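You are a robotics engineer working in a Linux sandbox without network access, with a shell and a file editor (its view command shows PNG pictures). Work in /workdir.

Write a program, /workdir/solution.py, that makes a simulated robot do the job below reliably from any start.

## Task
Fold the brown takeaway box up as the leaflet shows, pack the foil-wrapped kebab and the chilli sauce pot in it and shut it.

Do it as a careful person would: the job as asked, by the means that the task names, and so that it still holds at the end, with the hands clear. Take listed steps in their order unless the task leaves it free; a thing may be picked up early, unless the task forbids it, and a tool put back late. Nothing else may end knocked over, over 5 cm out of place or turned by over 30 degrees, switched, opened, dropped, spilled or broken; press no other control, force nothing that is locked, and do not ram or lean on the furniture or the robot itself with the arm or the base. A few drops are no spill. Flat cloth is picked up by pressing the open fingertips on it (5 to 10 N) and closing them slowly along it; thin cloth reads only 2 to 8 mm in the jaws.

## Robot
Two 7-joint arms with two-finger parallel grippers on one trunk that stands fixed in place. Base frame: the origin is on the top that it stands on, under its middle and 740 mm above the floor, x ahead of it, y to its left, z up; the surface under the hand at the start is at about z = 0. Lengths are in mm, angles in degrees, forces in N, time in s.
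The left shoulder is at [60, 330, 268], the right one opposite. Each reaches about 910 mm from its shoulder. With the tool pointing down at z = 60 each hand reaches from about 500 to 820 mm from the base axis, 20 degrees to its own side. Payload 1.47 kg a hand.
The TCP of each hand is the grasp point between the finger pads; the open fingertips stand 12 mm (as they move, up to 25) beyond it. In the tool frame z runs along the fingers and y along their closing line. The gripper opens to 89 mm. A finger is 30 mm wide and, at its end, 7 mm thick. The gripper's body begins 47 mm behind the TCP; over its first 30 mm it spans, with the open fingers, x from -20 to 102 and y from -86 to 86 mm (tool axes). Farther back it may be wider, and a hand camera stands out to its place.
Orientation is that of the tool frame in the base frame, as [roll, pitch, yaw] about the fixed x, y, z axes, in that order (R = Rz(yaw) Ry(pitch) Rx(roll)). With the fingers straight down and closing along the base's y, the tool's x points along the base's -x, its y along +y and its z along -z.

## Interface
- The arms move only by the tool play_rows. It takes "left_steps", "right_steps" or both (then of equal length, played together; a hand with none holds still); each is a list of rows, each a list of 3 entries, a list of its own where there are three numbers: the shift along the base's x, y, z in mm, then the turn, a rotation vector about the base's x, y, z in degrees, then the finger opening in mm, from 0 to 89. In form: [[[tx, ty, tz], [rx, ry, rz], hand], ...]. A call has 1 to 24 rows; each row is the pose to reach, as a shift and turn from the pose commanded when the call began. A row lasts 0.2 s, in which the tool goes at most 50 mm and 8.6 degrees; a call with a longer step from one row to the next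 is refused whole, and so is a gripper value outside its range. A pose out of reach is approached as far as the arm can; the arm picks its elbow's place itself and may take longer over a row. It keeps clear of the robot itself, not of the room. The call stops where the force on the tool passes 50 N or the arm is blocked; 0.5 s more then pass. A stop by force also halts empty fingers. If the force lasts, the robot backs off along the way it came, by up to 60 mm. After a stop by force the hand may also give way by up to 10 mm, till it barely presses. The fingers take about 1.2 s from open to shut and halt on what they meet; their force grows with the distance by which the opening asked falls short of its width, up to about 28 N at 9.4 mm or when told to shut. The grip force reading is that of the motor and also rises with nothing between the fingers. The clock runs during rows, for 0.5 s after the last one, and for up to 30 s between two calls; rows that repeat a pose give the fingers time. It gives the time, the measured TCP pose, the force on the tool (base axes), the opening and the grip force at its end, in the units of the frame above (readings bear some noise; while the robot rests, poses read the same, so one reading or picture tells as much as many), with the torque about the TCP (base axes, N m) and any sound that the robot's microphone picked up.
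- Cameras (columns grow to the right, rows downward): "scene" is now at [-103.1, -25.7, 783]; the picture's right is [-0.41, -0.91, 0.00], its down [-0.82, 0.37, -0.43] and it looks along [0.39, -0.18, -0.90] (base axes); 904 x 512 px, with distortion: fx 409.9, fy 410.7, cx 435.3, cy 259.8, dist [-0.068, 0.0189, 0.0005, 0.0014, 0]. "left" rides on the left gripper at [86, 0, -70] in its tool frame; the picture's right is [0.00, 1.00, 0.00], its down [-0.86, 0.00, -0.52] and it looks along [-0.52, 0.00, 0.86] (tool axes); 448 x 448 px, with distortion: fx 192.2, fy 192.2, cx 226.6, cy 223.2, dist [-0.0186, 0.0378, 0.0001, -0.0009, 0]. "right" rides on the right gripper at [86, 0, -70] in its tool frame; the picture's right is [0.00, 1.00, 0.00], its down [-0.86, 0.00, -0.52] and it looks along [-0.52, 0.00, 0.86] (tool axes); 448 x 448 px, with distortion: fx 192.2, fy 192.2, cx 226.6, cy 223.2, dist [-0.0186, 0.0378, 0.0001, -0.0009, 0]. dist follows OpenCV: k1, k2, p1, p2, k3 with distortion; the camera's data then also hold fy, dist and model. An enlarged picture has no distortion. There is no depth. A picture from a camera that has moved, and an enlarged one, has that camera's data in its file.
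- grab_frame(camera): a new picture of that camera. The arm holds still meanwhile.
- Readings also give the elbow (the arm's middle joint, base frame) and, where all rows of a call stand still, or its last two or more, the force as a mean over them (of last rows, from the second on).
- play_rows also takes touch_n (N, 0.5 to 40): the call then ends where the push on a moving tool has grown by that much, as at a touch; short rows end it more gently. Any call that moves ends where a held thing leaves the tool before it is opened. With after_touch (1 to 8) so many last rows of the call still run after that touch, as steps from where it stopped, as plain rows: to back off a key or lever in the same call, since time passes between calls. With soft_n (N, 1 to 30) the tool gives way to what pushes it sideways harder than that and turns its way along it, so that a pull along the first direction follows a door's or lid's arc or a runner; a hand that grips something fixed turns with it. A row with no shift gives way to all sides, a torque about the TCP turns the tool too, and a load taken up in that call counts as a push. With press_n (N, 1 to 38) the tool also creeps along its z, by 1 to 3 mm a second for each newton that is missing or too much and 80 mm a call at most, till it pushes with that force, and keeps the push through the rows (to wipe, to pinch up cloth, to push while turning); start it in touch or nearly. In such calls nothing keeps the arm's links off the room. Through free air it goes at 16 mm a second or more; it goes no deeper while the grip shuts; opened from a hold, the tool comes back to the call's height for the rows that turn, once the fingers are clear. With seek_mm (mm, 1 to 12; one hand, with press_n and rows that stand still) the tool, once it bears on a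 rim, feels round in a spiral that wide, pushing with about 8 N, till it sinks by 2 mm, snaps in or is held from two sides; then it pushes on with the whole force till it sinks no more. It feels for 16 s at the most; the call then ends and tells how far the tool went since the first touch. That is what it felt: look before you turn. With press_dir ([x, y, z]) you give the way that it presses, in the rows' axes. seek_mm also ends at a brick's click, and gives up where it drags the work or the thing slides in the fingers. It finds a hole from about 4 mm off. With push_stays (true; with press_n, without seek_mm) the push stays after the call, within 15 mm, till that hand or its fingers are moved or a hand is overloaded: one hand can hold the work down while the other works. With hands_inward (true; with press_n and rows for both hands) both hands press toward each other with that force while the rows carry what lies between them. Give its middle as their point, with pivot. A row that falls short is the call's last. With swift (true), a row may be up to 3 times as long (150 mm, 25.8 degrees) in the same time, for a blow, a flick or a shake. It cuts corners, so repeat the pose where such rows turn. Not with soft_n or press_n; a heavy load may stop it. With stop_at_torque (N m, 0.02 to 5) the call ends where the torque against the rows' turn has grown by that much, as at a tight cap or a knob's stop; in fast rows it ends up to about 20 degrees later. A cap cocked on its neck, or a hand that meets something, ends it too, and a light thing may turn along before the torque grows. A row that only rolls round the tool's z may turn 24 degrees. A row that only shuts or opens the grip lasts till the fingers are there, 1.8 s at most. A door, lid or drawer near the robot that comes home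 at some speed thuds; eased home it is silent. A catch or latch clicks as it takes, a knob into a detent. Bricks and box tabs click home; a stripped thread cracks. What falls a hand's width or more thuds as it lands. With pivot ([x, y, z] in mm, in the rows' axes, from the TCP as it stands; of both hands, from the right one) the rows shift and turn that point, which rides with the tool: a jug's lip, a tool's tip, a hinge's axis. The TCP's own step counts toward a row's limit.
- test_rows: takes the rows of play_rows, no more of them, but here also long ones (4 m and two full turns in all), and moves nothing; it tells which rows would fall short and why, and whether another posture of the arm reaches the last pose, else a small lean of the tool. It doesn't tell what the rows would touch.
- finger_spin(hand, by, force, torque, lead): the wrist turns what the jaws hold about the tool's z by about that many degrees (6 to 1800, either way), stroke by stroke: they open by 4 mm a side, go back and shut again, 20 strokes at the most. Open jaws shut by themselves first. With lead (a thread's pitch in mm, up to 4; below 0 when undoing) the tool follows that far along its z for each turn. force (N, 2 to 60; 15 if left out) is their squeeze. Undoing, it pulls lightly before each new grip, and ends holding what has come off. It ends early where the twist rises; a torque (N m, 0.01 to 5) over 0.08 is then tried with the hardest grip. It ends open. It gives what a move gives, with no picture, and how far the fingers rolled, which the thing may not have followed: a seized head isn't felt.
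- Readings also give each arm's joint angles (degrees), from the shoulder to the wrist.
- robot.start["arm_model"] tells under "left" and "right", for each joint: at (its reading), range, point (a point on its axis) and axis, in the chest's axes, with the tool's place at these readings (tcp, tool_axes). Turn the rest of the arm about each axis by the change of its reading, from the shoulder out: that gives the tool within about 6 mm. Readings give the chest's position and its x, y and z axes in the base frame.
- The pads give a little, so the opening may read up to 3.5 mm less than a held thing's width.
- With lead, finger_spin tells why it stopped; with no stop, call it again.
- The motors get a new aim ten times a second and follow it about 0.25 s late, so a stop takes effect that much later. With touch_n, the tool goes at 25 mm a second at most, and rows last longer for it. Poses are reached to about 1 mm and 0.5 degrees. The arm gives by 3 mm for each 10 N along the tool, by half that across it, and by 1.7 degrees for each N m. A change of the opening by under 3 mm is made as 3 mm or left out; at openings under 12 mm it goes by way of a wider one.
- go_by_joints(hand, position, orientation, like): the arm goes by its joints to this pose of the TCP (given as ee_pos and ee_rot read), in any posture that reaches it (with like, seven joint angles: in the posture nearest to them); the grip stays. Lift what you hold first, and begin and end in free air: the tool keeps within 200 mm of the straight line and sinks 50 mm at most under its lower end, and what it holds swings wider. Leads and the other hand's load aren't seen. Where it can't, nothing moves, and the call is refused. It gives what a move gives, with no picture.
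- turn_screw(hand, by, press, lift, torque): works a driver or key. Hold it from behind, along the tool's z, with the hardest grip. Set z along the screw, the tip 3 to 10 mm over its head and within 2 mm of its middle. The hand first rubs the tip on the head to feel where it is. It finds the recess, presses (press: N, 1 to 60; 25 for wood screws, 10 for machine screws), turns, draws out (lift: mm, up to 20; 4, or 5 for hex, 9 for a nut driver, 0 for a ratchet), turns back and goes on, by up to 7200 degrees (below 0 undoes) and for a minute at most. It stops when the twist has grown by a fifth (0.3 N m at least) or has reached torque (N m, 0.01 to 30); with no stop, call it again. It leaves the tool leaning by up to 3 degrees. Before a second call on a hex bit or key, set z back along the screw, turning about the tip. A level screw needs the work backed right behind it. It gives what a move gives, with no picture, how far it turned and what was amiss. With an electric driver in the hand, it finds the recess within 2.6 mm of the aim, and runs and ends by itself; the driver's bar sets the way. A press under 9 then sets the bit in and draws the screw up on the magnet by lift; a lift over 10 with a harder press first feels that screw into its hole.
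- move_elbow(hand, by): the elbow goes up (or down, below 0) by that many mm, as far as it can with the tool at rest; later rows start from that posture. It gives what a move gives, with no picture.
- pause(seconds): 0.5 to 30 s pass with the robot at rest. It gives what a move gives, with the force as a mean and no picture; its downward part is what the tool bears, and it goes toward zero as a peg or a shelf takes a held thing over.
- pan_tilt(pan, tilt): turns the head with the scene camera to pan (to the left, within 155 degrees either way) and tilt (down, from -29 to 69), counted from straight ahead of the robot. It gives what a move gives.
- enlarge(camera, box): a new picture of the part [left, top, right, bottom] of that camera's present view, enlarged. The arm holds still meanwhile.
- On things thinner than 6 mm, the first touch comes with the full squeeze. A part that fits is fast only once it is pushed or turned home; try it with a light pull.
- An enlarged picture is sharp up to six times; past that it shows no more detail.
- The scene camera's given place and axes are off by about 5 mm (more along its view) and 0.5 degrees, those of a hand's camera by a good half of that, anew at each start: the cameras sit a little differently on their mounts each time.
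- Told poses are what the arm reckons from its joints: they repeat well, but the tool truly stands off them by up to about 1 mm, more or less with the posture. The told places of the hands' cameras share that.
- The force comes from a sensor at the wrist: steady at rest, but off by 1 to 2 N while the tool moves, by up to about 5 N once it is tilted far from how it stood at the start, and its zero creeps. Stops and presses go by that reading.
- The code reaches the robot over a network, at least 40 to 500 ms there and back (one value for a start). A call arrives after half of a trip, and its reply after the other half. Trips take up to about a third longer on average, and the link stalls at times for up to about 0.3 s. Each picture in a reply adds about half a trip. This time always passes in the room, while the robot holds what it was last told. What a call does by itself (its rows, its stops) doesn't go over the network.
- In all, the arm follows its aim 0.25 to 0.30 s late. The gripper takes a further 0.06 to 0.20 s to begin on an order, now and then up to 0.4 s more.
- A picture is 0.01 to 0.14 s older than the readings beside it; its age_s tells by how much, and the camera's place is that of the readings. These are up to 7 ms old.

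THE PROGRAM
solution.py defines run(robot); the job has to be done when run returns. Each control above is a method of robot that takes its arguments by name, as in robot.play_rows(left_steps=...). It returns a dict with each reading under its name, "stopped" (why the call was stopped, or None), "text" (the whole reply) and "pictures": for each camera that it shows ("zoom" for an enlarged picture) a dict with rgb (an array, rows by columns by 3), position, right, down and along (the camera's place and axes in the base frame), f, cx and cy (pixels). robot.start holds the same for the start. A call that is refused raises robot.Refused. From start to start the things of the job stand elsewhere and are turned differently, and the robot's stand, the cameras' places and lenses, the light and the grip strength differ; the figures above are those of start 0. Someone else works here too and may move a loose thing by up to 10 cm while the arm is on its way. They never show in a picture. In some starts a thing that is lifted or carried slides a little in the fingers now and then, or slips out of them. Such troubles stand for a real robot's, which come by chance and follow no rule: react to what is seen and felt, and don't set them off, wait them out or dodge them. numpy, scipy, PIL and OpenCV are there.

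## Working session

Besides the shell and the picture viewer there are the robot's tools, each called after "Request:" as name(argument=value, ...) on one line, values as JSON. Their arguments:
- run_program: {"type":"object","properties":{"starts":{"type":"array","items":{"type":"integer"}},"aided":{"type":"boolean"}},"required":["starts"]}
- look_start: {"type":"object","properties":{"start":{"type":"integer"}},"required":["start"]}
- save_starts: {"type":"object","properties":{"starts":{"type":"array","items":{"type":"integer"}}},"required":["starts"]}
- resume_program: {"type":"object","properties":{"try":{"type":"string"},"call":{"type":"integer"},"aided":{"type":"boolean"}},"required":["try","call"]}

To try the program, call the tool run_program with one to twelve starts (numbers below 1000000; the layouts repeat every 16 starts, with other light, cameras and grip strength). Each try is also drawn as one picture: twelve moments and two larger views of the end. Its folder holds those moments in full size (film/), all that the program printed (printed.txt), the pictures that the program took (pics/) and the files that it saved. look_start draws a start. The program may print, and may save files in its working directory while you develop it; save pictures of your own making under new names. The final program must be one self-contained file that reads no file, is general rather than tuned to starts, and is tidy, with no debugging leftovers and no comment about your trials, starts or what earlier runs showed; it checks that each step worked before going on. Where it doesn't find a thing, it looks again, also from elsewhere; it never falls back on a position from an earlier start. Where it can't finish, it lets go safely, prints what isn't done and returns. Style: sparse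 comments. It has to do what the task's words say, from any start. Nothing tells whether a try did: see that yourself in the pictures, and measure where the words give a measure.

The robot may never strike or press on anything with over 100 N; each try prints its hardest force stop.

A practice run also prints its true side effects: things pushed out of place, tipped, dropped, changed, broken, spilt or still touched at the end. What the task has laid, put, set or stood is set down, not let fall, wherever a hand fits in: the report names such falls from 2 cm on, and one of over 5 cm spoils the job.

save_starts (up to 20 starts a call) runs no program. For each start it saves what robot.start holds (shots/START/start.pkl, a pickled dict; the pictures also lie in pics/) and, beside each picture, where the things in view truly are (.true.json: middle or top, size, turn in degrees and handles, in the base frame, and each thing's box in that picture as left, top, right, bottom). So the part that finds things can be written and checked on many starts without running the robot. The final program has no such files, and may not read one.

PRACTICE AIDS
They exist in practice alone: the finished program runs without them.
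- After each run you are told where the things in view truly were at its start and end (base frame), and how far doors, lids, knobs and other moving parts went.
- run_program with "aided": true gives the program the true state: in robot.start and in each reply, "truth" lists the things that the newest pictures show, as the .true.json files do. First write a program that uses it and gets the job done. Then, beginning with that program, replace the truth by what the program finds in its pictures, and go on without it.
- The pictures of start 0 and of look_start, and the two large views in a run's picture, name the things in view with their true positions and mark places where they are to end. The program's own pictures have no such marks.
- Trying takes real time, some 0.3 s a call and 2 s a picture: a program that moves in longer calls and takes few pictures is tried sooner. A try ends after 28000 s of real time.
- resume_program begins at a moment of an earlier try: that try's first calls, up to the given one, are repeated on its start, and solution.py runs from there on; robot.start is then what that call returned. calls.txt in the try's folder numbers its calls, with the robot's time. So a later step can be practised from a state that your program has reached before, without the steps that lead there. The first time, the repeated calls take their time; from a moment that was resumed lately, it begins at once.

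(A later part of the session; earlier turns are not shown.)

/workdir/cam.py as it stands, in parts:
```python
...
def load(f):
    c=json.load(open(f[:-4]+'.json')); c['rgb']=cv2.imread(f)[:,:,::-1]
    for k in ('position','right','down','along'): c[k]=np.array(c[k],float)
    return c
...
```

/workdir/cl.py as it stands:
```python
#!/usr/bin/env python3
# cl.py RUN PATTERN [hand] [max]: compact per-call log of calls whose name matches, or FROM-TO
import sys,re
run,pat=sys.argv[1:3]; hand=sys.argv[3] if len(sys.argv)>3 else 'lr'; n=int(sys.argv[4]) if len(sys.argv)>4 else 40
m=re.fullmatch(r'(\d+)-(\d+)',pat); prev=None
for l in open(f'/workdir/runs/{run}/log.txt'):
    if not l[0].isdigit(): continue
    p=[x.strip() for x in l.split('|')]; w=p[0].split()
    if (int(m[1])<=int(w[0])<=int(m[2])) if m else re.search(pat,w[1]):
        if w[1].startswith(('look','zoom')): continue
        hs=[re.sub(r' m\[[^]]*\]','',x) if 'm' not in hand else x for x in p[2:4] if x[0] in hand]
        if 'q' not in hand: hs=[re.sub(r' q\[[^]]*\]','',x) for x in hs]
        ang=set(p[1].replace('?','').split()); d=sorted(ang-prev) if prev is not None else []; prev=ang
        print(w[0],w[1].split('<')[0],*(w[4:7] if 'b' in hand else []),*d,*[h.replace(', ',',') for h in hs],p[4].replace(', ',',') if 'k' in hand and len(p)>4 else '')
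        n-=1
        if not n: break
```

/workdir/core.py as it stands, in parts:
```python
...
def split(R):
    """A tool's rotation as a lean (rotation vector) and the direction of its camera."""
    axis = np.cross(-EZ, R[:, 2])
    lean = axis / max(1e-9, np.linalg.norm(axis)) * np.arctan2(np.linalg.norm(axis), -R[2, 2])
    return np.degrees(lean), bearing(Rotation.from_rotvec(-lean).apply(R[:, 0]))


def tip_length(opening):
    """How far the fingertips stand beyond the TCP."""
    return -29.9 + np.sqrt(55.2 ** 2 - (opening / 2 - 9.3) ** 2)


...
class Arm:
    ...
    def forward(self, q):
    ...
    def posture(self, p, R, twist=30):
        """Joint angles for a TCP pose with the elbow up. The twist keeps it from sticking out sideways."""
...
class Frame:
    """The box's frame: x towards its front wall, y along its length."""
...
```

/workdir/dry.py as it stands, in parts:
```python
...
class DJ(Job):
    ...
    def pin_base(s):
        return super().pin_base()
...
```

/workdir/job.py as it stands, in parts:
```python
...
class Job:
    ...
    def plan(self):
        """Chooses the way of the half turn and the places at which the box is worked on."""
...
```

Request:
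run_program(starts=[16,17,20,36,18,19], aided=true)

```text
start 16: the program ran to its end; ended at 76 s after 32 calls; force stops 0; side effects: none; picture: runs/069_start16/film.png
truly, at the start (base frame, mm): brown takeaway box middle [226.0, -112.0, 1.0], turned 112.0 degrees; foil-wrapped kebab middle [216.0, -458.0, 15.0], turned -158.0 degrees; brown takeaway box inside top [222.0, -114.0, 2.0], turned 112.0 degrees; chilli sauce pot middle [33.0, 112.0, 14.0], turned 53.0 degrees; tea strainer middle [15.0, -965.0, 22.0], turned 90.0 degrees; brown takeaway box front wall middle [313.0, -78.0, 1.0], turned to 0.0 degrees (shut 90.0, open 0.0); brown takeaway box left front ear middle [358.0, -196.0, 1.0], turned to -0.0 degrees (shut 90.0, open 0.0); brown takeaway box right front ear middle [265.0, 39.0, 1.0], turned to -0.0 degrees (shut 90.0, open 0.0); brown takeaway box left outer wall middle [274.0, -234.0, 1.0], turned to 0.0 degrees (shut 90.0, open 0.0); green teapot middle [125.0, -1040.0, 32.0], turned 100.0 degrees; brown takeaway box left wall top middle [286.0, -264.0, 1.0], turned to 0.0 degrees (shut 90.0, open 0.0); brown takeaway box right outer wall middle [178.0, 10.0, 1.0], turned to 0.0 degrees (shut 90.0, open 0.0); brown takeaway box left inner wall middle [298.0, -294.0, 1.0], turned to 0.0 degrees (shut 90.0, open 0.0); brown takeaway box right wall top middle [166.0, 40.0, 1.0], turned to 0.0 degrees (shut 90.0, open 0.0); samovar leaflet middle [-194.0, -1010.0, 133.0], turned 90.0 degrees; brown takeaway box back wall middle [139.0, -147.0, 1.0], turned to -0.0 degrees (shut 90.0, open 0.0)
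truly, at the end (base frame, mm): brown takeaway box middle [226.0, -112.0, 1.0], turned 112.0 degrees; foil-wrapped kebab middle [216.0, -458.0, 15.0], turned -158.0 degrees; brown takeaway box inside top [222.0, -114.0, 2.0], turned 112.0 degrees; chilli sauce pot middle [33.0, 112.0, 14.0], turned 53.0 degrees; brown takeaway box left inner wall middle [298.0, -294.0, 1.0], turned to 0.0 degrees (shut 90.0, open 0.0); brown takeaway box left wall top middle [286.0, -264.0, 1.0], turned to 0.0 degrees (shut 90.0, open 0.0); brown takeaway box left outer wall middle [274.0, -234.0, 1.0], turned to 0.0 degrees (shut 90.0, open 0.0); brown takeaway box left front ear middle [358.0, -196.0, 1.0], turned to -0.0 degrees (shut 90.0, open 0.0); garlic sauce pot middle [285.0, 190.0, 14.0], turned 90.0 degrees; brown takeaway box left back ear middle [187.0, -264.0, 1.0], turned to 0.0 degrees (shut 90.0, open 0.0); brown takeaway box front wall middle [313.0, -78.0, 1.0], turned to 0.0 degrees (shut 90.0, open 0.0); brown takeaway box left lid wing middle [93.0, -288.0, 1.0], turned to 0.0 degrees (shut 90.0, open 0.0); brown takeaway box back wall middle [139.0, -147.0, 1.0], turned to -0.0 degrees (shut 90.0, open 0.0); pickle pot middle [85.0, 190.0, 14.0], turned 90.0 degrees; brown takeaway box right front ear middle [265.0, 39.0, 1.0], turned to -0.0 degrees (shut 90.0, open 0.0)
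truly, parts that move: brown takeaway box front wall turns from 90 (shut) to 0 (open) degrees: 0 at the start, 0 to 0 on the way, 0 at the end; brown takeaway box left front ear turns from 90 (shut) to 0 (open) degrees: -0 at the start, -0 to -0 on the way, -0 at the end; brown takeaway box right front ear turns from 90 (shut) to 0 (open) degrees: -0 at the start, -0 to -0 on the way, -0 at the end; brown takeaway box left outer wall turns from 90 (shut) to 0 (open) degrees: 0 at the start, 0 to 0 on the way, 0 at the end; brown takeaway box left wall top turns from 90 (shut) to 0 (open) degrees: 0 at the start, 0 to 0 on the way, 0 at the end; brown takeaway box right outer wall turns from 90 (shut) to 0 (open) degrees: 0 at the start, 0 to 0 on the way, 0 at the end; brown takeaway box left inner wall turns from 90 (shut) to 0 (open) degrees: 0 at the start, 0 to 0 on the way, 0 at the end; brown takeaway box right wall top turns from 90 (shut) to 0 (open) degrees: 0 at the start, 0 to 0 on the way, 0 at the end
   [19] the left forearm leant on something, up to 46 N | hardest press of base, trunk or arm so far: 40 N | stopped (left hand): the arm was blocked (forearm on something outside)
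!! 1 #19 the arm stopped (left hand): the arm was blocked (forearm on something outside); the commanded pose is now the measured one @ swing 
   [20] hardest press of base, trunk or arm so far: 40 N
   [25] the left forearm leant on something, up to 60 N | hardest press of base, trunk or arm so far: 40 N | stopped (left hand): the arm was blocked
!! 1 #25 the arm stopped (left hand): the arm was blocked; the commanded pose is now the measured one @ swing 
   [26] hardest press of base, trunk or arm so far: 40 N
   [31] the left forearm leant on something, up to 45 N | hardest press of base, trunk or arm so far: 40 N | stopped (left hand): the arm was blocked
!! 1 #31 the arm stopped (left hand): the arm was blocked; the commanded pose is now the measured one @ swing 
   [32] hardest press of base, trunk or arm so far: 40 N
GAVE UP

start 17: the program ran to its end; ended at 767 s after 333 calls; force stops 0; side effects: none; picture: runs/069_start17/film.png
truly, at the start (base frame, mm): brown takeaway box middle [207.0, 136.0, 1.0], turned 91.0 degrees; foil-wrapped kebab middle [280.0, -190.0, 15.0], turned 116.0 degrees; brown takeaway box inside top [203.0, 136.0, 2.0], turned 91.0 degrees; chilli sauce pot middle [213.0, 473.0, 14.0], turned -95.0 degrees; pickle pot middle [85.0, 490.0, 14.0], turned 90.0 degrees; brown takeaway box left front ear middle [302.0, 12.0, 1.0], turned to -0.0 degrees (shut 90.0, open 0.0); brown takeaway box front wall middle [300.0, 139.0, 1.0], turned to 0.0 degrees (shut 90.0, open 0.0); garlic sauce pot middle [285.0, 490.0, 14.0], turned 90.0 degrees; brown takeaway box left outer wall middle [210.0, 6.0, 1.0], turned to 0.0 degrees (shut 90.0, open 0.0); brown takeaway box left wall top middle [211.0, -27.0, 1.0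], turned to 0.0 degrees (shut 90.0, open 0.0); brown takeaway box left inner wall middle [212.0, -59.0, 1.0], turned to 0.0 degrees (shut 90.0, open 0.0)
truly, at the end (base frame, mm): garlic sauce pot middle [285.0, 490.0, 14.0], turned 90.0 degrees; brown takeaway box right wall top middle [296.0, -98.0, 61.0], turned to 87.5 degrees (shut 90.0, open 0.0); brown takeaway box left wall top middle [299.0, 99.0, 61.0], turned to 88.8 degrees (shut 90.0, open 0.0); brown takeaway box right outer wall middle [296.0, -100.0, 31.0], turned to 89.6 degrees (shut 90.0, open 0.0); brown takeaway box right lid wing middle [295.0, -91.0, 36.0], turned to 92.8 degrees (shut 90.0, open 0.0); brown takeaway box right inner wall middle [296.0, -95.0, 32.0], turned to 91.8 degrees (shut 90.0, open 0.0); brown takeaway box left outer wall middle [299.0, 102.0, 31.0], turned to 89.6 degrees (shut 90.0, open 0.0); brown takeaway box left lid wing middle [297.0, 92.0, 36.0], turned to 93.4 degrees (shut 90.0, open 0.0); brown takeaway box left inner wall middle [299.0, 96.0, 32.0], turned to 90.5 degrees (shut 90.0, open 0.0); brown takeaway box right front ear middle [261.0, -98.0, 30.0], turned to 89.6 degrees (shut 90.0, open 0.0); brown takeaway box left front ear middle [264.0, 100.0, 30.0], turned to 89.6 degrees (shut 90.0, open 0.0); brown takeaway box lid middle [298.0, 1.0, 59.0], turned to 90.9 degrees (shut 90.0, open 0.0); pickle pot middle [85.0, 490.0, 14.0], turned 90.0 degrees; brown takeaway box back wall middle [361.0, 0.0, 31.0], turned to 91.0 degrees (shut 90.0, open 0.0)
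truly, parts that move: brown takeaway box left front ear turns from 90 (shut) to 0 (open) degrees: -0 at the start, -21.1 to 153 on the way, 89.6 at the end; brown takeaway box front wall turns from 90 (shut) to 0 (open) degrees: 0 at the start, -0.1 to 149.6 on the way, 89.4 at the end; brown takeaway box left outer wall turns from 90 (shut) to 0 (open) degrees: 0 at the start, 0 to 90.4 on the way, 89.6 at the end; brown takeaway box left wall top turns from 90 (shut) to 0 (open) degrees: 0 at the start, 0 to 103.3 on the way, 88.8 at the end; brown takeaway box left inner wall turns from 90 (shut) to 0 (open) degrees: 0 at the start, 0 to 104.5 on the way, 90.5 at the end; brown takeaway box right front ear turns from 90 (shut) to 0 (open) degrees: -0 at the start, -21.1 to 152.9 on the way, 89.6 at the end; brown takeaway box right inner wall turns from 90 (shut) to 0 (open) degrees: 0 at the start, 0 to 103.7 on the way, 91.8 at the end; brown takeaway box right wall top turns from 90 (shut) to 0 (open) degrees: 0 at the start, -0.2 to 103.3 on the way, 87.5 at the end
DONE #333 t767

start 20: the program ran to its end; ended at 846 s after 333 calls; force stops 0; side effects: none; picture: runs/069_start20/film.png
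truly, at the start (base frame, mm): brown takeaway box middle [233.0, 170.0, 1.0], turned 65.0 degrees; foil-wrapped kebab middle [200.0, -164.0, 15.0], turned 83.0 degrees; brown takeaway box inside top [229.0, 171.0, 2.0], turned 65.0 degrees; chilli sauce pot middle [187.0, 456.0, 14.0], turned 82.0 degrees; brown takeaway box front wall middle [317.0, 130.0, 1.0], turned to 0.0 degrees (shut 90.0, open 0.0); pickle pot middle [85.0, 490.0, 14.0], turned 90.0 degrees; brown takeaway box left front ear middle [263.0, 16.0, 1.0], turned to -0.0 degrees (shut 90.0, open 0.0); brown takeaway box right front ear middle [370.0, 246.0, 1.0], turned to -0.0 degrees (shut 90.0, open 0.0); garlic sauce pot middle [285.0, 490.0, 14.0], turned 90.0 degrees; brown takeaway box left outer wall middle [177.0, 51.0, 1.0], turned to 0.0 degrees (shut 90.0, open 0.0); brown takeaway box left wall top middle [164.0, 22.0, 1.0], turned to 0.0 degrees (shut 90.0, open 0.0); brown takeaway box right outer wall middle [288.0, 288.0, 1.0], turned to 0.0 degrees (shut 90.0, open 0.0); brown takeaway box right lid wing middle [111.0, 354.0, 1.0], turned to 0.0 degrees (shut 90.0, open 0.0); brown takeaway box left inner wall middle [150.0, -7.0, 1.0], turned to 0.0 degrees (shut 90.0, open 0.0); brown takeaway box right wall top middle [302.0, 318.0, 1.0], turned to 0.0 degrees (shut 90.0, open 0.0); brown takeaway box right inner wall middle [315.0, 347.0, 1.0], turned to 0.0 degrees (shut 90.0, open 0.0)
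truly, at the end (base frame, mm): brown takeaway box middle [295.0, 1.0, 1.0], turned -91.0 degrees; garlic sauce pot middle [285.0, 490.0, 14.0], turned 90.0 degrees; brown takeaway box right wall top middle [293.0, -98.0, 61.0], turned to 87.5 degrees (shut 90.0, open 0.0); brown takeaway box left wall top middle [297.0, 100.0, 61.0], turned to 87.7 degrees (shut 90.0, open 0.0); brown takeaway box right outer wall middle [293.0, -100.0, 31.0], turned to 89.6 degrees (shut 90.0, open 0.0); brown takeaway box right lid wing middle [292.0, -90.0, 36.0], turned to 93.0 degrees (shut 90.0, open 0.0); brown takeaway box right inner wall middle [293.0, -95.0, 32.0], turned to 91.8 degrees (shut 90.0, open 0.0); brown takeaway box left outer wall middle [297.0, 102.0, 31.0], turned to 89.6 degrees (shut 90.0, open 0.0); brown takeaway box left lid wing middle [296.0, 92.0, 36.0], turned to 92.9 degrees (shut 90.0, open 0.0); brown takeaway box left inner wall middle [297.0, 97.0, 32.0], turned to 91.6 degrees (shut 90.0, open 0.0); brown takeaway box right front ear middle [258.0, -97.0, 30.0], turned to 89.6 degrees (shut 90.0, open 0.0); brown takeaway box left front ear middle [262.0, 100.0, 30.0], turned to 89.6 degrees (shut 90.0, open 0.0); brown takeaway box lid middle [295.0, 1.0, 59.0], turned to 90.9 degrees (shut 90.0, open 0.0); pickle pot middle [85.0, 490.0, 14.0], turned 90.0 degrees; brown takeaway box back wall middle [358.0, 0.0, 31.0], turned to 91.0 degrees (shut 90.0, open 0.0)
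truly, parts that move: brown takeaway box front wall turns from 90 (shut) to 0 (open) degrees: 0 at the start, 0 to 149.1 on the way, 89.4 at the end; brown takeaway box left front ear turns from 90 (shut) to 0 (open) degrees: -0 at the start, -19.8 to 151.6 on the way, 89.6 at the end; brown takeaway box right front ear turns from 90 (shut) to 0 (open) degrees: -0 at the start, -19.8 to 152.6 on the way, 89.6 at the end; brown takeaway box left outer wall turns from 90 (shut) to 0 (open) degrees: 0 at the start, -0.1 to 90.4 on the way, 89.6 at the end; brown takeaway box left wall top turns from 90 (shut) to 0 (open) degrees: 0 at the start, 0 to 103.3 on the way, 87.7 at the end; brown takeaway box right outer wall turns from 90 (shut) to 0 (open) degrees: 0 at the start, -1 to 90.4 on the way, 89.6 at the end; brown takeaway box right lid wing turns from 90 (shut) to 0 (open) degrees: 0 at the start, 0 to 156.1 on the way, 93 at the end; brown takeaway box left inner wall turns from 90 (shut) to 0 (open) degrees: 0 at the start, 0 to 104.2 on the way, 91.6 at the end
DONE #333 t845

start 36: the program ran to its end; ended at 866 s after 333 calls; force stops 0; side effects: none; picture: runs/069_start36/film.png
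truly, at the start (base frame, mm): brown takeaway box middle [233.0, 170.0, 1.0], turned 65.0 degrees; foil-wrapped kebab middle [200.0, -164.0, 15.0], turned 83.0 degrees; brown takeaway box inside top [229.0, 171.0, 2.0], turned 65.0 degrees; chilli sauce pot middle [187.0, 456.0, 14.0], turned 82.0 degrees; pickle pot middle [85.0, 490.0, 14.0], turned 90.0 degrees; garlic sauce pot middle [285.0, 490.0, 14.0], turned 90.0 degrees; brown takeaway box front wall middle [317.0, 130.0, 1.0], turned to 0.0 degrees (shut 90.0, open 0.0); brown takeaway box left front ear middle [263.0, 16.0, 1.0], turned to -0.0 degrees (shut 90.0, open 0.0); brown takeaway box right lid wing middle [111.0, 354.0, 1.0], turned to 0.0 degrees (shut 90.0, open 0.0); brown takeaway box right front ear middle [370.0, 246.0, 1.0], turned to -0.0 degrees (shut 90.0, open 0.0); brown takeaway box right back ear middle [203.0, 323.0, 1.0], turned to 0.0 degrees (shut 90.0, open 0.0); brown takeaway box left outer wall middle [177.0, 51.0, 1.0], turned to 0.0 degrees (shut 90.0, open 0.0); brown takeaway box tuck flap middle [-17.0, 286.0, 1.0], turned to -0.0 degrees (shut 90.0, open 0.0); brown takeaway box left wall top middle [164.0, 22.0, 1.0], turned to 0.0 degrees (shut 90.0, open 0.0); brown takeaway box left inner wall middle [150.0, -7.0, 1.0], turned to 0.0 degrees (shut 90.0, open 0.0); brown takeaway box right inner wall middle [315.0, 347.0, 1.0], turned to 0.0 degrees (shut 90.0, open 0.0)
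truly, at the end (base frame, mm): brown takeaway box middle [296.0, 1.0, 1.0], turned -91.0 degrees; garlic sauce pot middle [285.0, 490.0, 14.0], turned 90.0 degrees; brown takeaway box right wall top middle [295.0, -98.0, 61.0], turned to 89.1 degrees (shut 90.0, open 0.0); brown takeaway box left wall top middle [298.0, 99.0, 61.0], turned to 87.5 degrees (shut 90.0, open 0.0); brown takeaway box right outer wall middle [295.0, -101.0, 31.0], turned to 89.6 degrees (shut 90.0, open 0.0); brown takeaway box right lid wing middle [294.0, -91.0, 36.0], turned to 93.5 degrees (shut 90.0, open 0.0); brown takeaway box right inner wall middle [295.0, -95.0, 32.0], turned to 90.2 degrees (shut 90.0, open 0.0); brown takeaway box left outer wall middle [298.0, 102.0, 31.0], turned to 89.6 degrees (shut 90.0, open 0.0); brown takeaway box left lid wing middle [297.0, 92.0, 36.0], turned to 93.7 degrees (shut 90.0, open 0.0); brown takeaway box left inner wall middle [298.0, 96.0, 32.0], turned to 91.8 degrees (shut 90.0, open 0.0); brown takeaway box right front ear middle [259.0, -98.0, 30.0], turned to 89.6 degrees (shut 90.0, open 0.0); brown takeaway box left front ear middle [263.0, 100.0, 30.0], turned to 89.6 degrees (shut 90.0, open 0.0); brown takeaway box lid middle [297.0, 1.0, 59.0], turned to 90.9 degrees (shut 90.0, open 0.0); pickle pot middle [85.0, 490.0, 14.0], turned 90.0 degrees; brown takeaway box back wall middle [359.0, -1.0, 31.0], turned to 91.0 degrees (shut 90.0, open 0.0)
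truly, parts that move: brown takeaway box front wall turns from 90 (shut) to 0 (open) degrees: 0 at the start, 0 to 149.8 on the way, 89.4 at the end; brown takeaway box left front ear turns from 90 (shut) to 0 (open) degrees: -0 at the start, -21.6 to 151.7 on the way, 89.6 at the end; brown takeaway box right lid wing turns from 90 (shut) to 0 (open) degrees: 0 at the start, 0 to 157.1 on the way, 93.5 at the end; brown takeaway box right front ear turns from 90 (shut) to 0 (open) degrees: -0 at the start, -21.6 to 151.4 on the way, 89.6 at the end; brown takeaway box right back ear turns from 90 (shut) to 0 (open) degrees: 0 at the start, -27.6 to 153.7 on the way, 89.6 at the end; brown takeaway box left outer wall turns from 90 (shut) to 0 (open) degrees: 0 at the start, -0.1 to 90.4 on the way, 89.6 at the end; brown takeaway box tuck flap turns from 90 (shut) to 0 (open) degrees: -0 at the start, -0 to 108.4 on the way, 88.7 at the end; brown takeaway box left wall top turns from 90 (shut) to 0 (open) degrees: 0 at the start, 0 to 103.3 on the way, 87.5 at the end
DONE #333 t864

start 18: the program ran to its end; ended at 904 s after 339 calls; force stops 0; side effects: none; picture: runs/069_start18/film.png
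truly, at the start (base frame, mm): brown takeaway box middle [210.0, 133.0, 1.0], turned 110.0 degrees; foil-wrapped kebab middle [185.0, -164.0, 15.0], turned 165.0 degrees; brown takeaway box inside top [207.0, 132.0, 2.0], turned 110.0 degrees; chilli sauce pot middle [166.0, 462.0, 14.0], turned 50.0 degrees; brown takeaway box left front ear middle [340.0, 45.0, 1.0], turned to -0.0 degrees (shut 90.0, open 0.0); pickle pot middle [85.0, 490.0, 14.0], turned 90.0 degrees; brown takeaway box left inner wall middle [276.0, -51.0, 1.0], turned to 0.0 degrees (shut 90.0, open 0.0); brown takeaway box left wall top middle [265.0, -21.0, 1.0], turned to 0.0 degrees (shut 90.0, open 0.0); brown takeaway box front wall middle [298.0, 164.0, 1.0], turned to 0.0 degrees (shut 90.0, open 0.0); brown takeaway box left outer wall middle [254.0, 10.0, 1.0], turned to 0.0 degrees (shut 90.0, open 0.0); garlic sauce pot middle [285.0, 490.0, 14.0], turned 90.0 degrees; brown takeaway box left back ear middle [166.0, -17.0, 1.0], turned to 0.0 degrees (shut 90.0, open 0.0); brown takeaway box right front ear middle [254.0, 283.0, 1.0], turned to -0.0 degrees (shut 90.0, open 0.0); brown takeaway box right inner wall middle [145.0, 317.0, 1.0], turned to 0.0 degrees (shut 90.0, open 0.0); brown takeaway box back wall middle [122.0, 102.0, 1.0], turned to -0.0 degrees (shut 90.0, open 0.0)
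truly, at the end (base frame, mm): brown takeaway box middle [296.0, 2.0, 1.0], turned -90.0 degrees; garlic sauce pot middle [285.0, 490.0, 14.0], turned 90.0 degrees; brown takeaway box right wall top middle [295.0, -97.0, 61.0], turned to 87.2 degrees (shut 90.0, open 0.0); brown takeaway box left wall top middle [296.0, 101.0, 61.0], turned to 88.9 degrees (shut 90.0, open 0.0); brown takeaway box right outer wall middle [295.0, -99.0, 31.0], turned to 89.6 degrees (shut 90.0, open 0.0); brown takeaway box left outer wall middle [296.0, 103.0, 31.0], turned to 89.6 degrees (shut 90.0, open 0.0); brown takeaway box right lid wing middle [293.0, -89.0, 36.0], turned to 93.1 degrees (shut 90.0, open 0.0); brown takeaway box right inner wall middle [295.0, -94.0, 32.0], turned to 92.1 degrees (shut 90.0, open 0.0); brown takeaway box left lid wing middle [295.0, 93.0, 36.0], turned to 93.9 degrees (shut 90.0, open 0.0); brown takeaway box left inner wall middle [296.0, 98.0, 32.0], turned to 90.4 degrees (shut 90.0, open 0.0); brown takeaway box right front ear middle [259.0, -96.0, 30.0], turned to 89.6 degrees (shut 90.0, open 0.0); brown takeaway box left front ear middle [261.0, 101.0, 30.0], turned to 89.6 degrees (shut 90.0, open 0.0); brown takeaway box lid middle [296.0, 2.0, 59.0], turned to 90.9 degrees (shut 90.0, open 0.0); pickle pot middle [85.0, 490.0, 14.0], turned 90.0 degrees; brown takeaway box back wall middle [359.0, 1.0, 31.0], turned to 91.0 degrees (shut 90.0, open 0.0)
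truly, parts that move: brown takeaway box left front ear turns from 90 (shut) to 0 (open) degrees: -0 at the start, -22.9 to 150.9 on the way, 89.6 at the end; brown takeaway box left inner wall turns from 90 (shut) to 0 (open) degrees: 0 at the start, 0 to 106.1 on the way, 90.4 at the end; brown takeaway box left wall top turns from 90 (shut) to 0 (open) degrees: 0 at the start, 0 to 101.4 on the way, 88.9 at the end; brown takeaway box front wall turns from 90 (shut) to 0 (open) degrees: 0 at the start, 0 to 150.2 on the way, 89.4 at the end; brown takeaway box left outer wall turns from 90 (shut) to 0 (open) degrees: 0 at the start, 0 to 90.4 on the way, 89.6 at the end; brown takeaway box left back ear turns from 90 (shut) to 0 (open) degrees: 0 at the start, -26.6 to 154.1 on the way, 89.6 at the end; brown takeaway box right front ear turns from 90 (shut) to 0 (open) degrees: -0 at the start, -22.9 to 150.8 on the way, 89.6 at the end; brown takeaway box right inner wall turns from 90 (shut) to 0 (open) degrees: 0 at the start, 0 to 105.4 on the way, 92.1 at the end
DONE #339 t902

start 19: the program ran to its end; ended at 867 s after 339 calls; force stops 0; side effects: none; picture: runs/069_start19/film.png
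truly, at the start (base frame, mm): brown takeaway box middle [223.0, 172.0, 1.0], turned 103.0 degrees; foil-wrapped kebab middle [234.0, -106.0, 15.0], turned -3.0 degrees; brown takeaway box inside top [219.0, 171.0, 2.0], turned 103.0 degrees; chilli sauce pot middle [191.0, 482.0, 14.0], turned 54.0 degrees; brown takeaway box left front ear middle [342.0, 70.0, 1.0], turned to -0.0 degrees (shut 90.0, open 0.0); brown takeaway box front wall middle [314.0, 193.0, 1.0], turned to 0.0 degrees (shut 90.0, open 0.0); pickle pot middle [85.0, 490.0, 14.0], turned 90.0 degrees; brown takeaway box left wall top middle [261.0, 13.0, 1.0], turned to 0.0 degrees (shut 90.0, open 0.0); brown takeaway box left inner wall middle [268.0, -18.0, 1.0], turned to 0.0 degrees (shut 90.0, open 0.0); brown takeaway box left outer wall middle [253.0, 44.0, 1.0], turned to 0.0 degrees (shut 90.0, open 0.0); garlic sauce pot middle [285.0, 490.0, 14.0], turned 90.0 degrees; brown takeaway box left back ear middle [163.0, 27.0, 1.0], turned to 0.0 degrees (shut 90.0, open 0.0); brown takeaway box right front ear middle [284.0, 316.0, 1.0], turned to -0.0 degrees (shut 90.0, open 0.0); brown takeaway box right inner wall middle [178.0, 362.0, 1.0], turned to 0.0 degrees (shut 90.0, open 0.0)
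truly, at the end (base frame, mm): brown takeaway box middle [297.0, 1.0, 1.0], turned -91.0 degrees; garlic sauce pot middle [285.0, 490.0, 14.0], turned 90.0 degrees; brown takeaway box right wall top middle [294.0, -98.0, 61.0], turned to 87.7 degrees (shut 90.0, open 0.0); brown takeaway box left wall top middle [299.0, 99.0, 61.0], turned to 87.8 degrees (shut 90.0, open 0.0); brown takeaway box right outer wall middle [294.0, -100.0, 31.0], turned to 89.6 degrees (shut 90.0, open 0.0); brown takeaway box right lid wing middle [293.0, -91.0, 36.0], turned to 93.5 degrees (shut 90.0, open 0.0); brown takeaway box right inner wall middle [295.0, -95.0, 32.0], turned to 91.6 degrees (shut 90.0, open 0.0); brown takeaway box left outer wall middle [299.0, 102.0, 31.0], turned to 89.6 degrees (shut 90.0, open 0.0); brown takeaway box left lid wing middle [297.0, 92.0, 36.0], turned to 92.6 degrees (shut 90.0, open 0.0); brown takeaway box left inner wall middle [299.0, 96.0, 32.0], turned to 91.5 degrees (shut 90.0, open 0.0); brown takeaway box right front ear middle [259.0, -97.0, 30.0], turned to 89.6 degrees (shut 90.0, open 0.0); brown takeaway box left front ear middle [263.0, 100.0, 30.0], turned to 89.6 degrees (shut 90.0, open 0.0); brown takeaway box lid middle [297.0, 1.0, 59.0], turned to 90.9 degrees (shut 90.0, open 0.0); pickle pot middle [85.0, 490.0, 14.0], turned 90.0 degrees; brown takeaway box back wall middle [360.0, -1.0, 31.0], turned to 91.0 degrees (shut 90.0, open 0.0)
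truly, parts that move: brown takeaway box left front ear turns from 90 (shut) to 0 (open) degrees: -0 at the start, -20.1 to 153.1 on the way, 89.6 at the end; brown takeaway box front wall turns from 90 (shut) to 0 (open) degrees: 0 at the start, 0 to 149.2 on the way, 89.4 at the end; brown takeaway box left wall top turns from 90 (shut) to 0 (open) degrees: 0 at the start, 0 to 103.2 on the way, 87.8 at the end; brown takeaway box left inner wall turns from 90 (shut) to 0 (open) degrees: 0 at the start, 0 to 105.2 on the way, 91.5 at the end; brown takeaway box left outer wall turns from 90 (shut) to 0 (open) degrees: 0 at the start, 0 to 90.5 on the way, 89.6 at the end; brown takeaway box left back ear turns from 90 (shut) to 0 (open) degrees: 0 at the start, -27.6 to 153.1 on the way, 89.6 at the end; brown takeaway box right front ear turns from 90 (shut) to 0 (open) degrees: -0 at the start, -20.1 to 151.3 on the way, 89.6 at the end; brown takeaway box right inner wall turns from 90 (shut) to 0 (open) degrees: 0 at the start, 0 to 105.1 on the way, 91.6 at the end
DONE #339 t865
```

```bash
cd /workdir; ./cl.py 069_start16 1-32 lrq 40 | cut -c1-220; grep -n "spot\|loc " runs/069_start16/log.txt; sed -n 17,21p runs/069_start16/calls.txt | cut -c1-400
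```

```text
1 survey l [162,-21,307] f[0.0,0.0,0.0] w88.8 q[46,8,6,93,-1,80,-128] r [-374,-517,226] f[-0.1,-0.1,0.2] w88.8 q[-88,-14,0,129,0,64,91] 
2 swing l [162,-21,307] f[0.0,0.0,0.0] w88.8 q[46,8,6,93,-1,80,-128] r [39,-265,300] f[0.3,-0.0,0.3] w88.8 q[-3,-35,0,134,0,81,-3] 
3 swing l [294,376,300] f[0.0,0.0,0.1] w88.8 q[-3,-35,0,134,0,81,-3] r [39,-265,300] f[0.3,-0.2,0.3] w88.8 q[-3,-35,0,134,0,81,-3] 
8 survey l [212,306,270] f[-0.0,0.2,-0.1] w88.8 q[-20,-50,26,143,20,84,86] r [27,-159,270] f[0.0,0.0,0.0] w88.8 q[-20,-50,26,144,20,84,86] 
9 survey l [212,306,270] f[0.1,0.2,0.1] w88.8 q[-20,-50,26,143,20,84,86] r [27,-159,270] f[0.2,-0.1,0.1] w88.8 q[-19,-50,26,144,20,84,86] 
12 survey l [293,376,301] f[-0.1,-0.1,-0.2] w88.8 q[-2,-35,0,134,0,81,-2] r [39,-267,299] f[0.1,-0.2,0.1] w88.8 q[-2,-35,-1,134,0,81,-3] 
18 grip l [293,376,300] f[0.0,0.0,-0.2] w84.9 q[-2,-35,0,134,0,81,-2] r [39,-266,300] f[0.3,-0.3,0.3] w88.8 q[-2,-35,-1,134,0,81,-2] 
19 swing l [292,299,285] f[0.0,0.0,-0.1] w84.9 q[8,-28,0,132,2,77,-17] r [39,-267,300] f[0.3,0.2,0.1] w88.8 q[-2,-35,-1,134,0,81,-2] 
20 swing l [294,376,300] f[0.1,-0.0,-0.1] w84.9 q[-3,-35,0,134,0,81,-3] r [39,-266,300] f[0.3,0.2,0.2] w88.8 q[-2,-35,-1,134,0,81,-2] 
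25 swing l [292,299,286] f[-0.0,0.2,0.0] w84.9 q[9,-28,0,132,2,77,-17] r [39,-266,300] f[0.4,-0.1,0.4] w88.8 q[-2,-35,-1,134,0,81,-2] 
26 swing l [293,377,300] f[-0.1,0.5,0.0] w84.9 q[-3,-35,0,134,0,81,-3] r [39,-266,300] f[0.6,-0.1,0.4] w88.8 q[-2,-35,-1,134,0,81,-2] 
31 swing l [292,299,286] f[0.1,0.4,-0.1] w84.9 q[9,-28,0,132,2,77,-17] r [39,-266,300] f[0.4,-0.1,0.2] w88.8 q[-2,-35,-1,134,0,81,-2] 
32 swing l [293,376,300] f[-0.0,0.2,0.1] w84.9 q[-3,-35,0,134,0,81,-3] r [39,-266,300] f[0.3,-0.2,0.2] w88.8 q[-2,-35,-1,134,0,81,-2] 
14: #13 spot kebab [-3.5 -2. ] 0
15: #13 spot chilli [ 0.9 -2.3] 
21: #17 loc lr 0.4 -2.2 -0.0 > 0.3 -2.1 -0.0 [0.94]
22: #17 spot chilli [ 1.  -2.6] 
23: #17 spot kebab [-3.5 -2. ] -2
34: #24 loc lr 0.3 -2.1 -0.0 > 0.3 -2.0 -0.0 [0.93]
35: #24 spot chilli [ 1.1 -2.5] 
36: #24 spot kebab [-3.5 -2. ] -2
46: #30 loc lr 0.3 -2.0 -0.0 > 0.3 -2.1 -0.0 [0.94]
47: #30 spot chilli [ 1.1 -2.5] 
48: #30 spot kebab [-3.5 -2. ] 0
17 33.2 s grab_frame
18 44.0 s play_rows
19 46.4 s go_by_joints
20 47.7 s go_by_joints
21 47.9 s grab_frame
```

View /workdir/runs/069_start16/film.png

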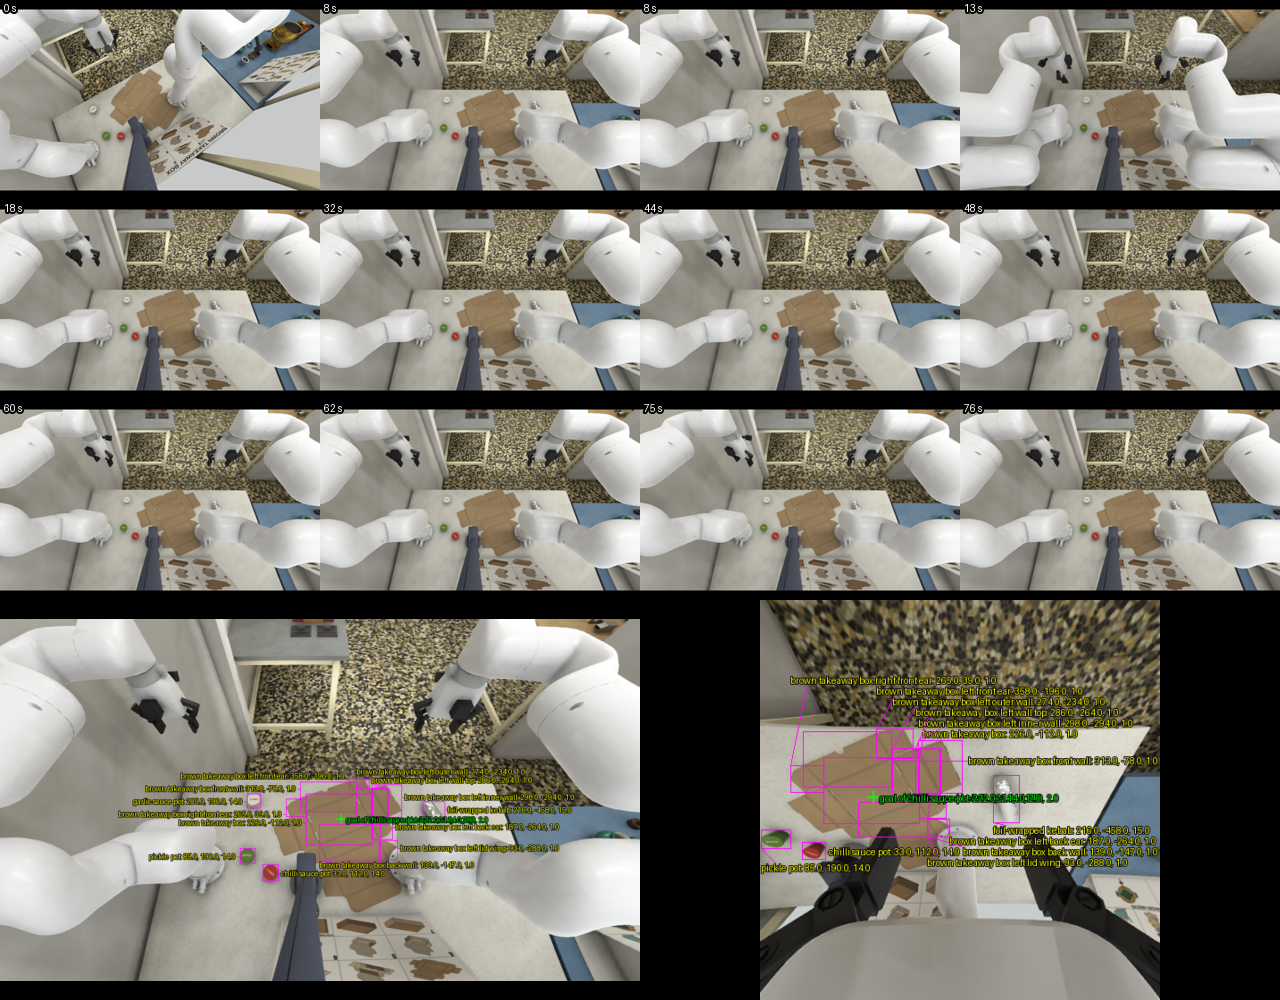

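```bash
cd /workdir && cat kin.py; cat > tmp/p16.py <<'EOF'
exec(open('/workdir/dry.py').read().split("if __name__")[0])
for n in (0,8,9,12):
    j=DJ(n); j.plan(); b=j.b; b.stage=1
    def lu(hand,first,*path):
        tip,R,op,tw=first; q=b.arms[hand].posture(tip-R[:,2]*tip_length(op),R,tw); q0=np.array([-2,-35,0,134,0,81,-2.])
        print(n,hand,np.round(tip),'tw',tw,'q',np.round(q))
        for k in np.linspace(0,1,6):
            _,_,J,_=b.arms[hand].forward(q0+(q-q0)*k); print('   ',np.round(q0+(q-q0)*k),np.round(J[2]),np.round(J[3]),np.round(J[4]))
        raise StopIteration
    b.line_up=lu
    try: j.pin_base()
    except StopIteration: pass
EOF
python3 tmp/p16.py; for r in 067_start24 068_start25 067_start28 056_start0; do echo $r; ./cl.py $r "swing|line_up|pin_base" lq 60 | sed -n 3,7p | cut -c1-200; done
```

```text
import pickle,numpy as np
exec(open('/workdir/core.py').read())
S=pickle.load(open('/workdir/shots/1/start.pkl','rb'))
ARM={h:Arm(S['arm_model'][h],np.array(S['chest position'])) for h in SIDE}
def Q(h,tip,R,op=0):
    p=tip-R[:,2]*tip_length(op); q=ARM[h].posture(p,R); e=np.linalg.norm(ARM[h].forward(q)[0]-p)
    return np.round(q).astype(int).tolist(),('MISS %.0f'%e if e>1 else '')
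0 left [ 183. -129.  160.] tw -25 q [101.   5. -25. 120.  -1.  55. -82.]
    [ -2. -35.   0. 134.   0.  81.  -2.] [-108.  324.  508.] [-65. 326. 538.] [285. 338. 561.]
    [ 19. -27.  -5. 131.  -0.  76. -18.] [-66. 372. 529.] [-20. 362. 553.] [320. 276. 543.]
    [ 39. -19. -10. 129.  -0.  71. -34.] [-14. 390. 545.] [ 30. 366. 562.] [332. 192. 518.]
    [ 60. -11. -15. 126.  -1.  65. -50.] [ 32. 377. 556.] [ 69. 341. 565.] [309.  97. 489.]
    [ 80.  -3. -20. 123.  -1.  60. -66.] [ 58. 344. 561.] [ 84. 298. 563.] [248.   7. 456.]
    [101.   5. -25. 120.  -1.  55. -82.] [ 55. 303. 560.] [ 68. 253. 556.] [153. -61. 421.]
8 left [193. -97. 160.] tw 25 q [  48.   -2.   25.  129.   -1.   51. -138.]
    [ -2. -35.   0. 134.   0.  81.  -2.] [-108.  324.  508.] [-65. 326. 538.] [285. 338. 561.]
    [  8. -28.   5. 133.  -0.  75. -29.] [-78. 350. 526.] [-33. 339. 551.] [309. 263. 539.]
    [ 18. -22.  10. 132.  -1.  69. -56.] [-44. 364. 540.] [ -1. 340. 559.] [309. 183. 512.]
    [ 28. -15.  15. 131.  -1.  63. -84.] [ -9. 367. 551.] [ 28. 332. 564.] [283. 104. 482.]
    [  38.   -9.   20.  130.   -1.   57. -111.] [ 24. 358. 558.] [ 52. 314. 565.] [232.  35. 450.]
    [  48.   -2.   25.  129.   -1.   51. -138.] [ 52. 339. 561.] [ 67. 289. 563.] [161. -17. 418.]
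9 left [ 239. -104.  160.] tw 25 q [  44.    2.   25.  124.   -4.   52. -129.]
    [ -2. -35.   0. 134.   0.  81.  -2.] [-108.  324.  508.] [-65. 326. 538.] [285. 338. 561.]
    [  7. -28.   5. 132.  -1.  75. -27.] [-74. 347. 528.] [-29. 337. 552.] [315. 266. 541.]
    [ 16. -20.  10. 130.  -2.  69. -53.] [-37. 358. 543.] [  7. 336. 561.] [322. 187. 515.]
    [ 25. -13.  15. 128.  -2.  63. -78.] [  2. 358. 554.] [ 41. 324. 565.] [305. 107. 485.]
    [  35.   -5.   20.  126.   -3.   58. -103.] [ 38. 345. 560.] [ 68. 302. 564.] [264.  33. 452.]
    [  44.    2.   25.  124.   -4.   52. -129.] [ 68. 322. 561.] [ 87. 273. 559.] [201. -28. 418.]
12 left [178. -79. 160.] tw 25 q [  49.   -7.   25.  134.    1.   50. -134.]
    [ -2. -35.   0. 134.   0.  81.  -2.] [-108.  324.  508.] [-65. 326. 538.] [285. 338. 561.]
    [  8. -29.   5. 134.   0.  75. -28.] [-82. 351. 524.] [-38. 340. 549.] [305. 263. 537.]
    [ 19. -24.  10. 134.   0.  69. -55.] [-52. 367. 536.] [-10. 344. 557.] [300. 185. 510.]
    [ 29. -18.  15. 134.   1.  63. -81.] [-19. 374. 547.] [ 16. 339. 562.] [270. 110. 480.]
    [  39.  -12.   20.  134.    1.   57. -108.] [ 11. 370. 554.] [ 37. 325. 565.] [217.  46. 449.]
    [  49.   -7.   25.  134.    1.   50. -134.] [ 38. 356. 559.] [ 52. 306. 565.] [145.   0. 418.]
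067_start24
18 grip l [-120,464,300] f[-0.0,-0.5,0.2] w88.8 q[-2,-35,-1,134,0,81,-2] 
19 swing l [-120,464,300] f[0.0,-0.4,0.2] w88.8 q[-2,-35,-1,134,0,81,-2] 
20 line_up l [-120,464,300] f[0.0,-0.4,0.2] w88.8 q[-2,-35,-1,134,0,81,-2] 
32 swing l [-120,464,300] f[0.1,-0.4,0.2] w88.8 q[-2,-35,-1,134,0,81,-2] 
37 grip l [-120,464,300] f[-0.1,-0.3,0.1] w84.8 q[-2,-35,-1,134,0,81,-2] 
068_start25
18 grip l [-71,463,300] f[0.1,-0.2,0.1] w84.9 q[-2,-35,0,134,0,81,-2] 
19 swing l [-28,-2,160] f[0.1,0.0,0.0] w84.9 q[42,2,27,124,-4,52,-129] 
20 line_up l [-28,-2,160] f[0.1,0.0,0.0] w84.9 q[42,2,27,124,-4,52,-129] 
21 hold l [-27,0,10] f[0.4,0.0,0.4] w84.9 q[45,21,22,130,-20,30,-117] 
24 grip l [-27,-1,0] f[-3.6,2.4,18.1] w87.9 q[46,23,21,129,-22,29,-116] 
067_start28
18 grip l [-69,459,299] f[-0.1,-0.3,0.1] w84.8 q[-2,-35,-1,134,0,81,-2] 
19 swing l [-27,1,160] f[0.0,-0.1,-0.1] w84.8 q[50,-7,24,134,1,51,-135] 
20 line_up l [-27,1,160] f[0.0,-0.1,-0.1] w84.8 q[50,-7,24,134,1,51,-135] 
21 hold l [-27,1,10] f[-0.3,-0.1,0.1] w84.8 q[51,15,21,140,-17,26,-121] 
24 grip l [-27,0,1] f[-4.0,4.3,18.3] w87.2 q[52,17,20,139,-19,25,-120] 
056_start0
18 grip l [293,375,300] f[-0.1,-0.2,0.0] w84.8 q[-2,-35,0,134,0,81,-3] 
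19 swing l [-28,-1,159] f[0.1,0.2,-0.1] w84.8 q[42,6,33,121,-7,55,-80] 
20 line_up l [-28,-1,159] f[0.1,0.2,-0.1] w84.8 q[42,6,33,121,-7,55,-80] 
21 hold l [-28,-1,11] f[-0.1,0.0,0.0] w84.8 q[49,23,24,126,-22,34,-68] 
24 grip l [-27,-2,0] f[1.8,3.8,17.2] w88.3 q[49,25,24,126,-23,34,-68] 
```

```bash
cd /workdir && ls runs/069_start16 runs/069_start16/pics | head -30; cat > tmp/p16.py <<'EOF'
exec(open('/workdir/dry.py').read().split("if __name__")[0])
st=pickle.loads(pickle.load(open('/workdir/runs/069_start16/states.pkl','rb'))[1][1])
print(st['_box'],st['others'],st['edge'])
j=DJ(0); j.box=Frame(*st['_box']); j.plan(); b=j.b; b.stage=1
def lu(hand,first,*path):
    tip,R,op,tw=first; q=b.arms[hand].posture(tip-R[:,2]*tip_length(op),R,tw); q0=np.array([-2,-35,0,134,0,81,-2.])
    print(hand,np.round(tip),'tw',tw,'q',np.round(q), 'cam',round(split(R)[1]))
    return False
b.line_up=lu
try: j.pin_base()
except Failed: pass
EOF
python3 tmp/p16.py | head -8; grep -n "forearm\|leant" runs/*/printed.txt runs/*/log.txt | cut -c1-220 | head -20
```

```text
runs/069_start16:
calls.txt
film
film.png
log.txt
pics
printed.txt
shots.pkl
solution.py
states.pkl

runs/069_start16/pics:
000_left.json
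000_left.png
000_right.json
000_right.png
000_scene.json
000_scene.png
005_scene.json
005_scene.png
006_zoom.json
006_zoom.png
007_left.json
007_left.png
008_right.json
008_right.png
012_left.json
012_left.png
013_right.json
013_right.png
(227.09792825760655, -114.16905071188079, 21.599405995917532) {'green': array([ 85.74967378, 187.49429452,   0.        ]), 'white': array([285. , 187.5,   0. ])} 386.0
left [ 184. -131.  160.] tw -25 q [101.   6. -25. 120.  -1.  55. -82.] cam -158
left [162. -75. 160.] tw -25 q [103.  -6. -25. 132.  -7.  54. -76.] cam -158
left [ 201. -124.  160.] tw -25 q [ 98.   5. -25. 121.  -1.  55. -84.] cam -158
left [ 184. -131.  160.] tw -25 q [101.   5. -25. 121.  -1.  54. -97.] cam -173
left [179. -69. 160.] tw -25 q [100.  -7. -25. 133.  -7.  54. -79.] cam -158
left [162. -75. 160.] tw 0 q [ 77.  -6.   0. 132.  -4.  54. -79.] cam -158
left [ 173. -103.  160.] tw -25 q [102.  -0. -25. 126.  -4.  54. -79.] cam -158
runs/006_start0/printed.txt:1:STOP stopped (left hand): the arm was blocked (forearm on something outside); the commanded pose is now the measured one
runs/006_start0/printed.txt:11:STOP stopped (left hand): the arm was blocked (forearm on something outside); the commanded pose is now the measured one
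runs/019_start1/printed.txt:5:   [21] the left wrist leant on something, up to 9 N
runs/037_start1/printed.txt:17:   [55] the left wrist leant on something, up to 7 N
runs/037_start1/printed.txt:20:   [56] the left wrist leant on something, up to 8 N
runs/037_start1/printed.txt:21:   [57] the left wrist leant on something, up to 7 N
runs/051_start0/printed.txt:3:   [73] the right wrist leant on something, up to 14 N
runs/051_start0/printed.txt:5:   [106] the right wrist leant on something, up to 12 N
runs/060_start14/printed.txt:7:   [85] the left wrist leant on something, up to 7 N
runs/060_start14/printed.txt:9:   [86] the left wrist leant on something, up to 13 N
runs/060_start14/printed.txt:11:   [87] the left wrist leant on something, up to 9 N
runs/069_start16/printed.txt:1:   [19] the left forearm leant on something, up to 46 N | hardest press of base, trunk or arm so far: 40 N | stopped (left hand): the arm was blocked (forearm on something outside)
runs/069_start16/printed.txt:2:!! 1 #19 the arm stopped (left hand): the arm was blocked (forearm on something outside); the commanded pose is now the measured one @ swing 
runs/069_start16/printed.txt:4:   [25] the left forearm leant on something, up to 60 N | hardest press of base, trunk or arm so far: 40 N | stopped (left hand): the arm was blocked
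runs/069_start16/printed.txt:7:   [31] the left forearm leant on something, up to 45 N | hardest press of base, trunk or arm so far: 40 N | stopped (left hand): the arm was blocked
runs/051_start0/log.txt:87:   [73] the right wrist leant on something, up to 14 N
runs/051_start0/log.txt:127:   [106] the right wrist leant on something, up to 12 N
runs/060_start14/log.txt:8:   [85] the left wrist leant on something, up to 7 N
runs/060_start14/log.txt:10:   [86] the left wrist leant on something, up to 13 N
runs/060_start14/log.txt:12:   [87] the left wrist leant on something, up to 9 N
```

```bash
cd /workdir && cat > tmp/x.py <<'EOF'
arm=b.arms['left']; q0=np.array([-2,-35,0,134,0,81,-2.])
def go(q):
    p,R,J,A=arm.forward(q)
    r=robot.go_by_joints(hand='left',position=p.tolist(),orientation=Rotation.from_matrix(R).as_euler('xyz',degrees=True).tolist(),like=q.tolist())
    m=np.array(r['left_joint angles']); _,_,J,A=arm.forward(m)
    return ('leant' in r['text'] or bool(r['stopped'])), m, J, A
for name,qa,qb in (('fail',[8,-28,-2,132,0,77,-10],[39,-19,-10,129,0,71,-34]),('tw0',[8,-30,0,134,0,78,0],[50,-25,0,134,0,70,0]),('tw25',[8,-30,20,134,0,78,0],[60,-28,25,134,0,70,0]),('neg',[2,-35,-5,134,0,81,0],[20,-35,-25,134,0,81,0])):
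    qa,qb=np.array(qa,float),np.array(qb,float); last=None
    for k in np.linspace(0,1,13):
        hit,m,J,A=go(qa+(qb-qa)*k)
        if hit: break
        last=(m,J,A)
    _,_,J2,A2=arm.forward(qa+(qb-qa)*k)
    if last: print(name,'ok',np.round(last[0][:4]),'y2 %.0f y3 %.0f y4 %.0f'%tuple(last[1][2:5,1]),np.round(last[2][3],2))
    print(name,'hit' if hit else 'none',np.round((qa+(qb-qa)*k)[:4]),'y2 %.0f y3 %.0f y4 %.0f'%tuple(J2[2:5,1]),np.round(A2[3],2),np.round(m[:4]))
    go(q0)
EOF
./mk.py run=069_start16 begin=1 exp=tmp/x.py at=17 watch=l
```

```text
resume at call 13
```

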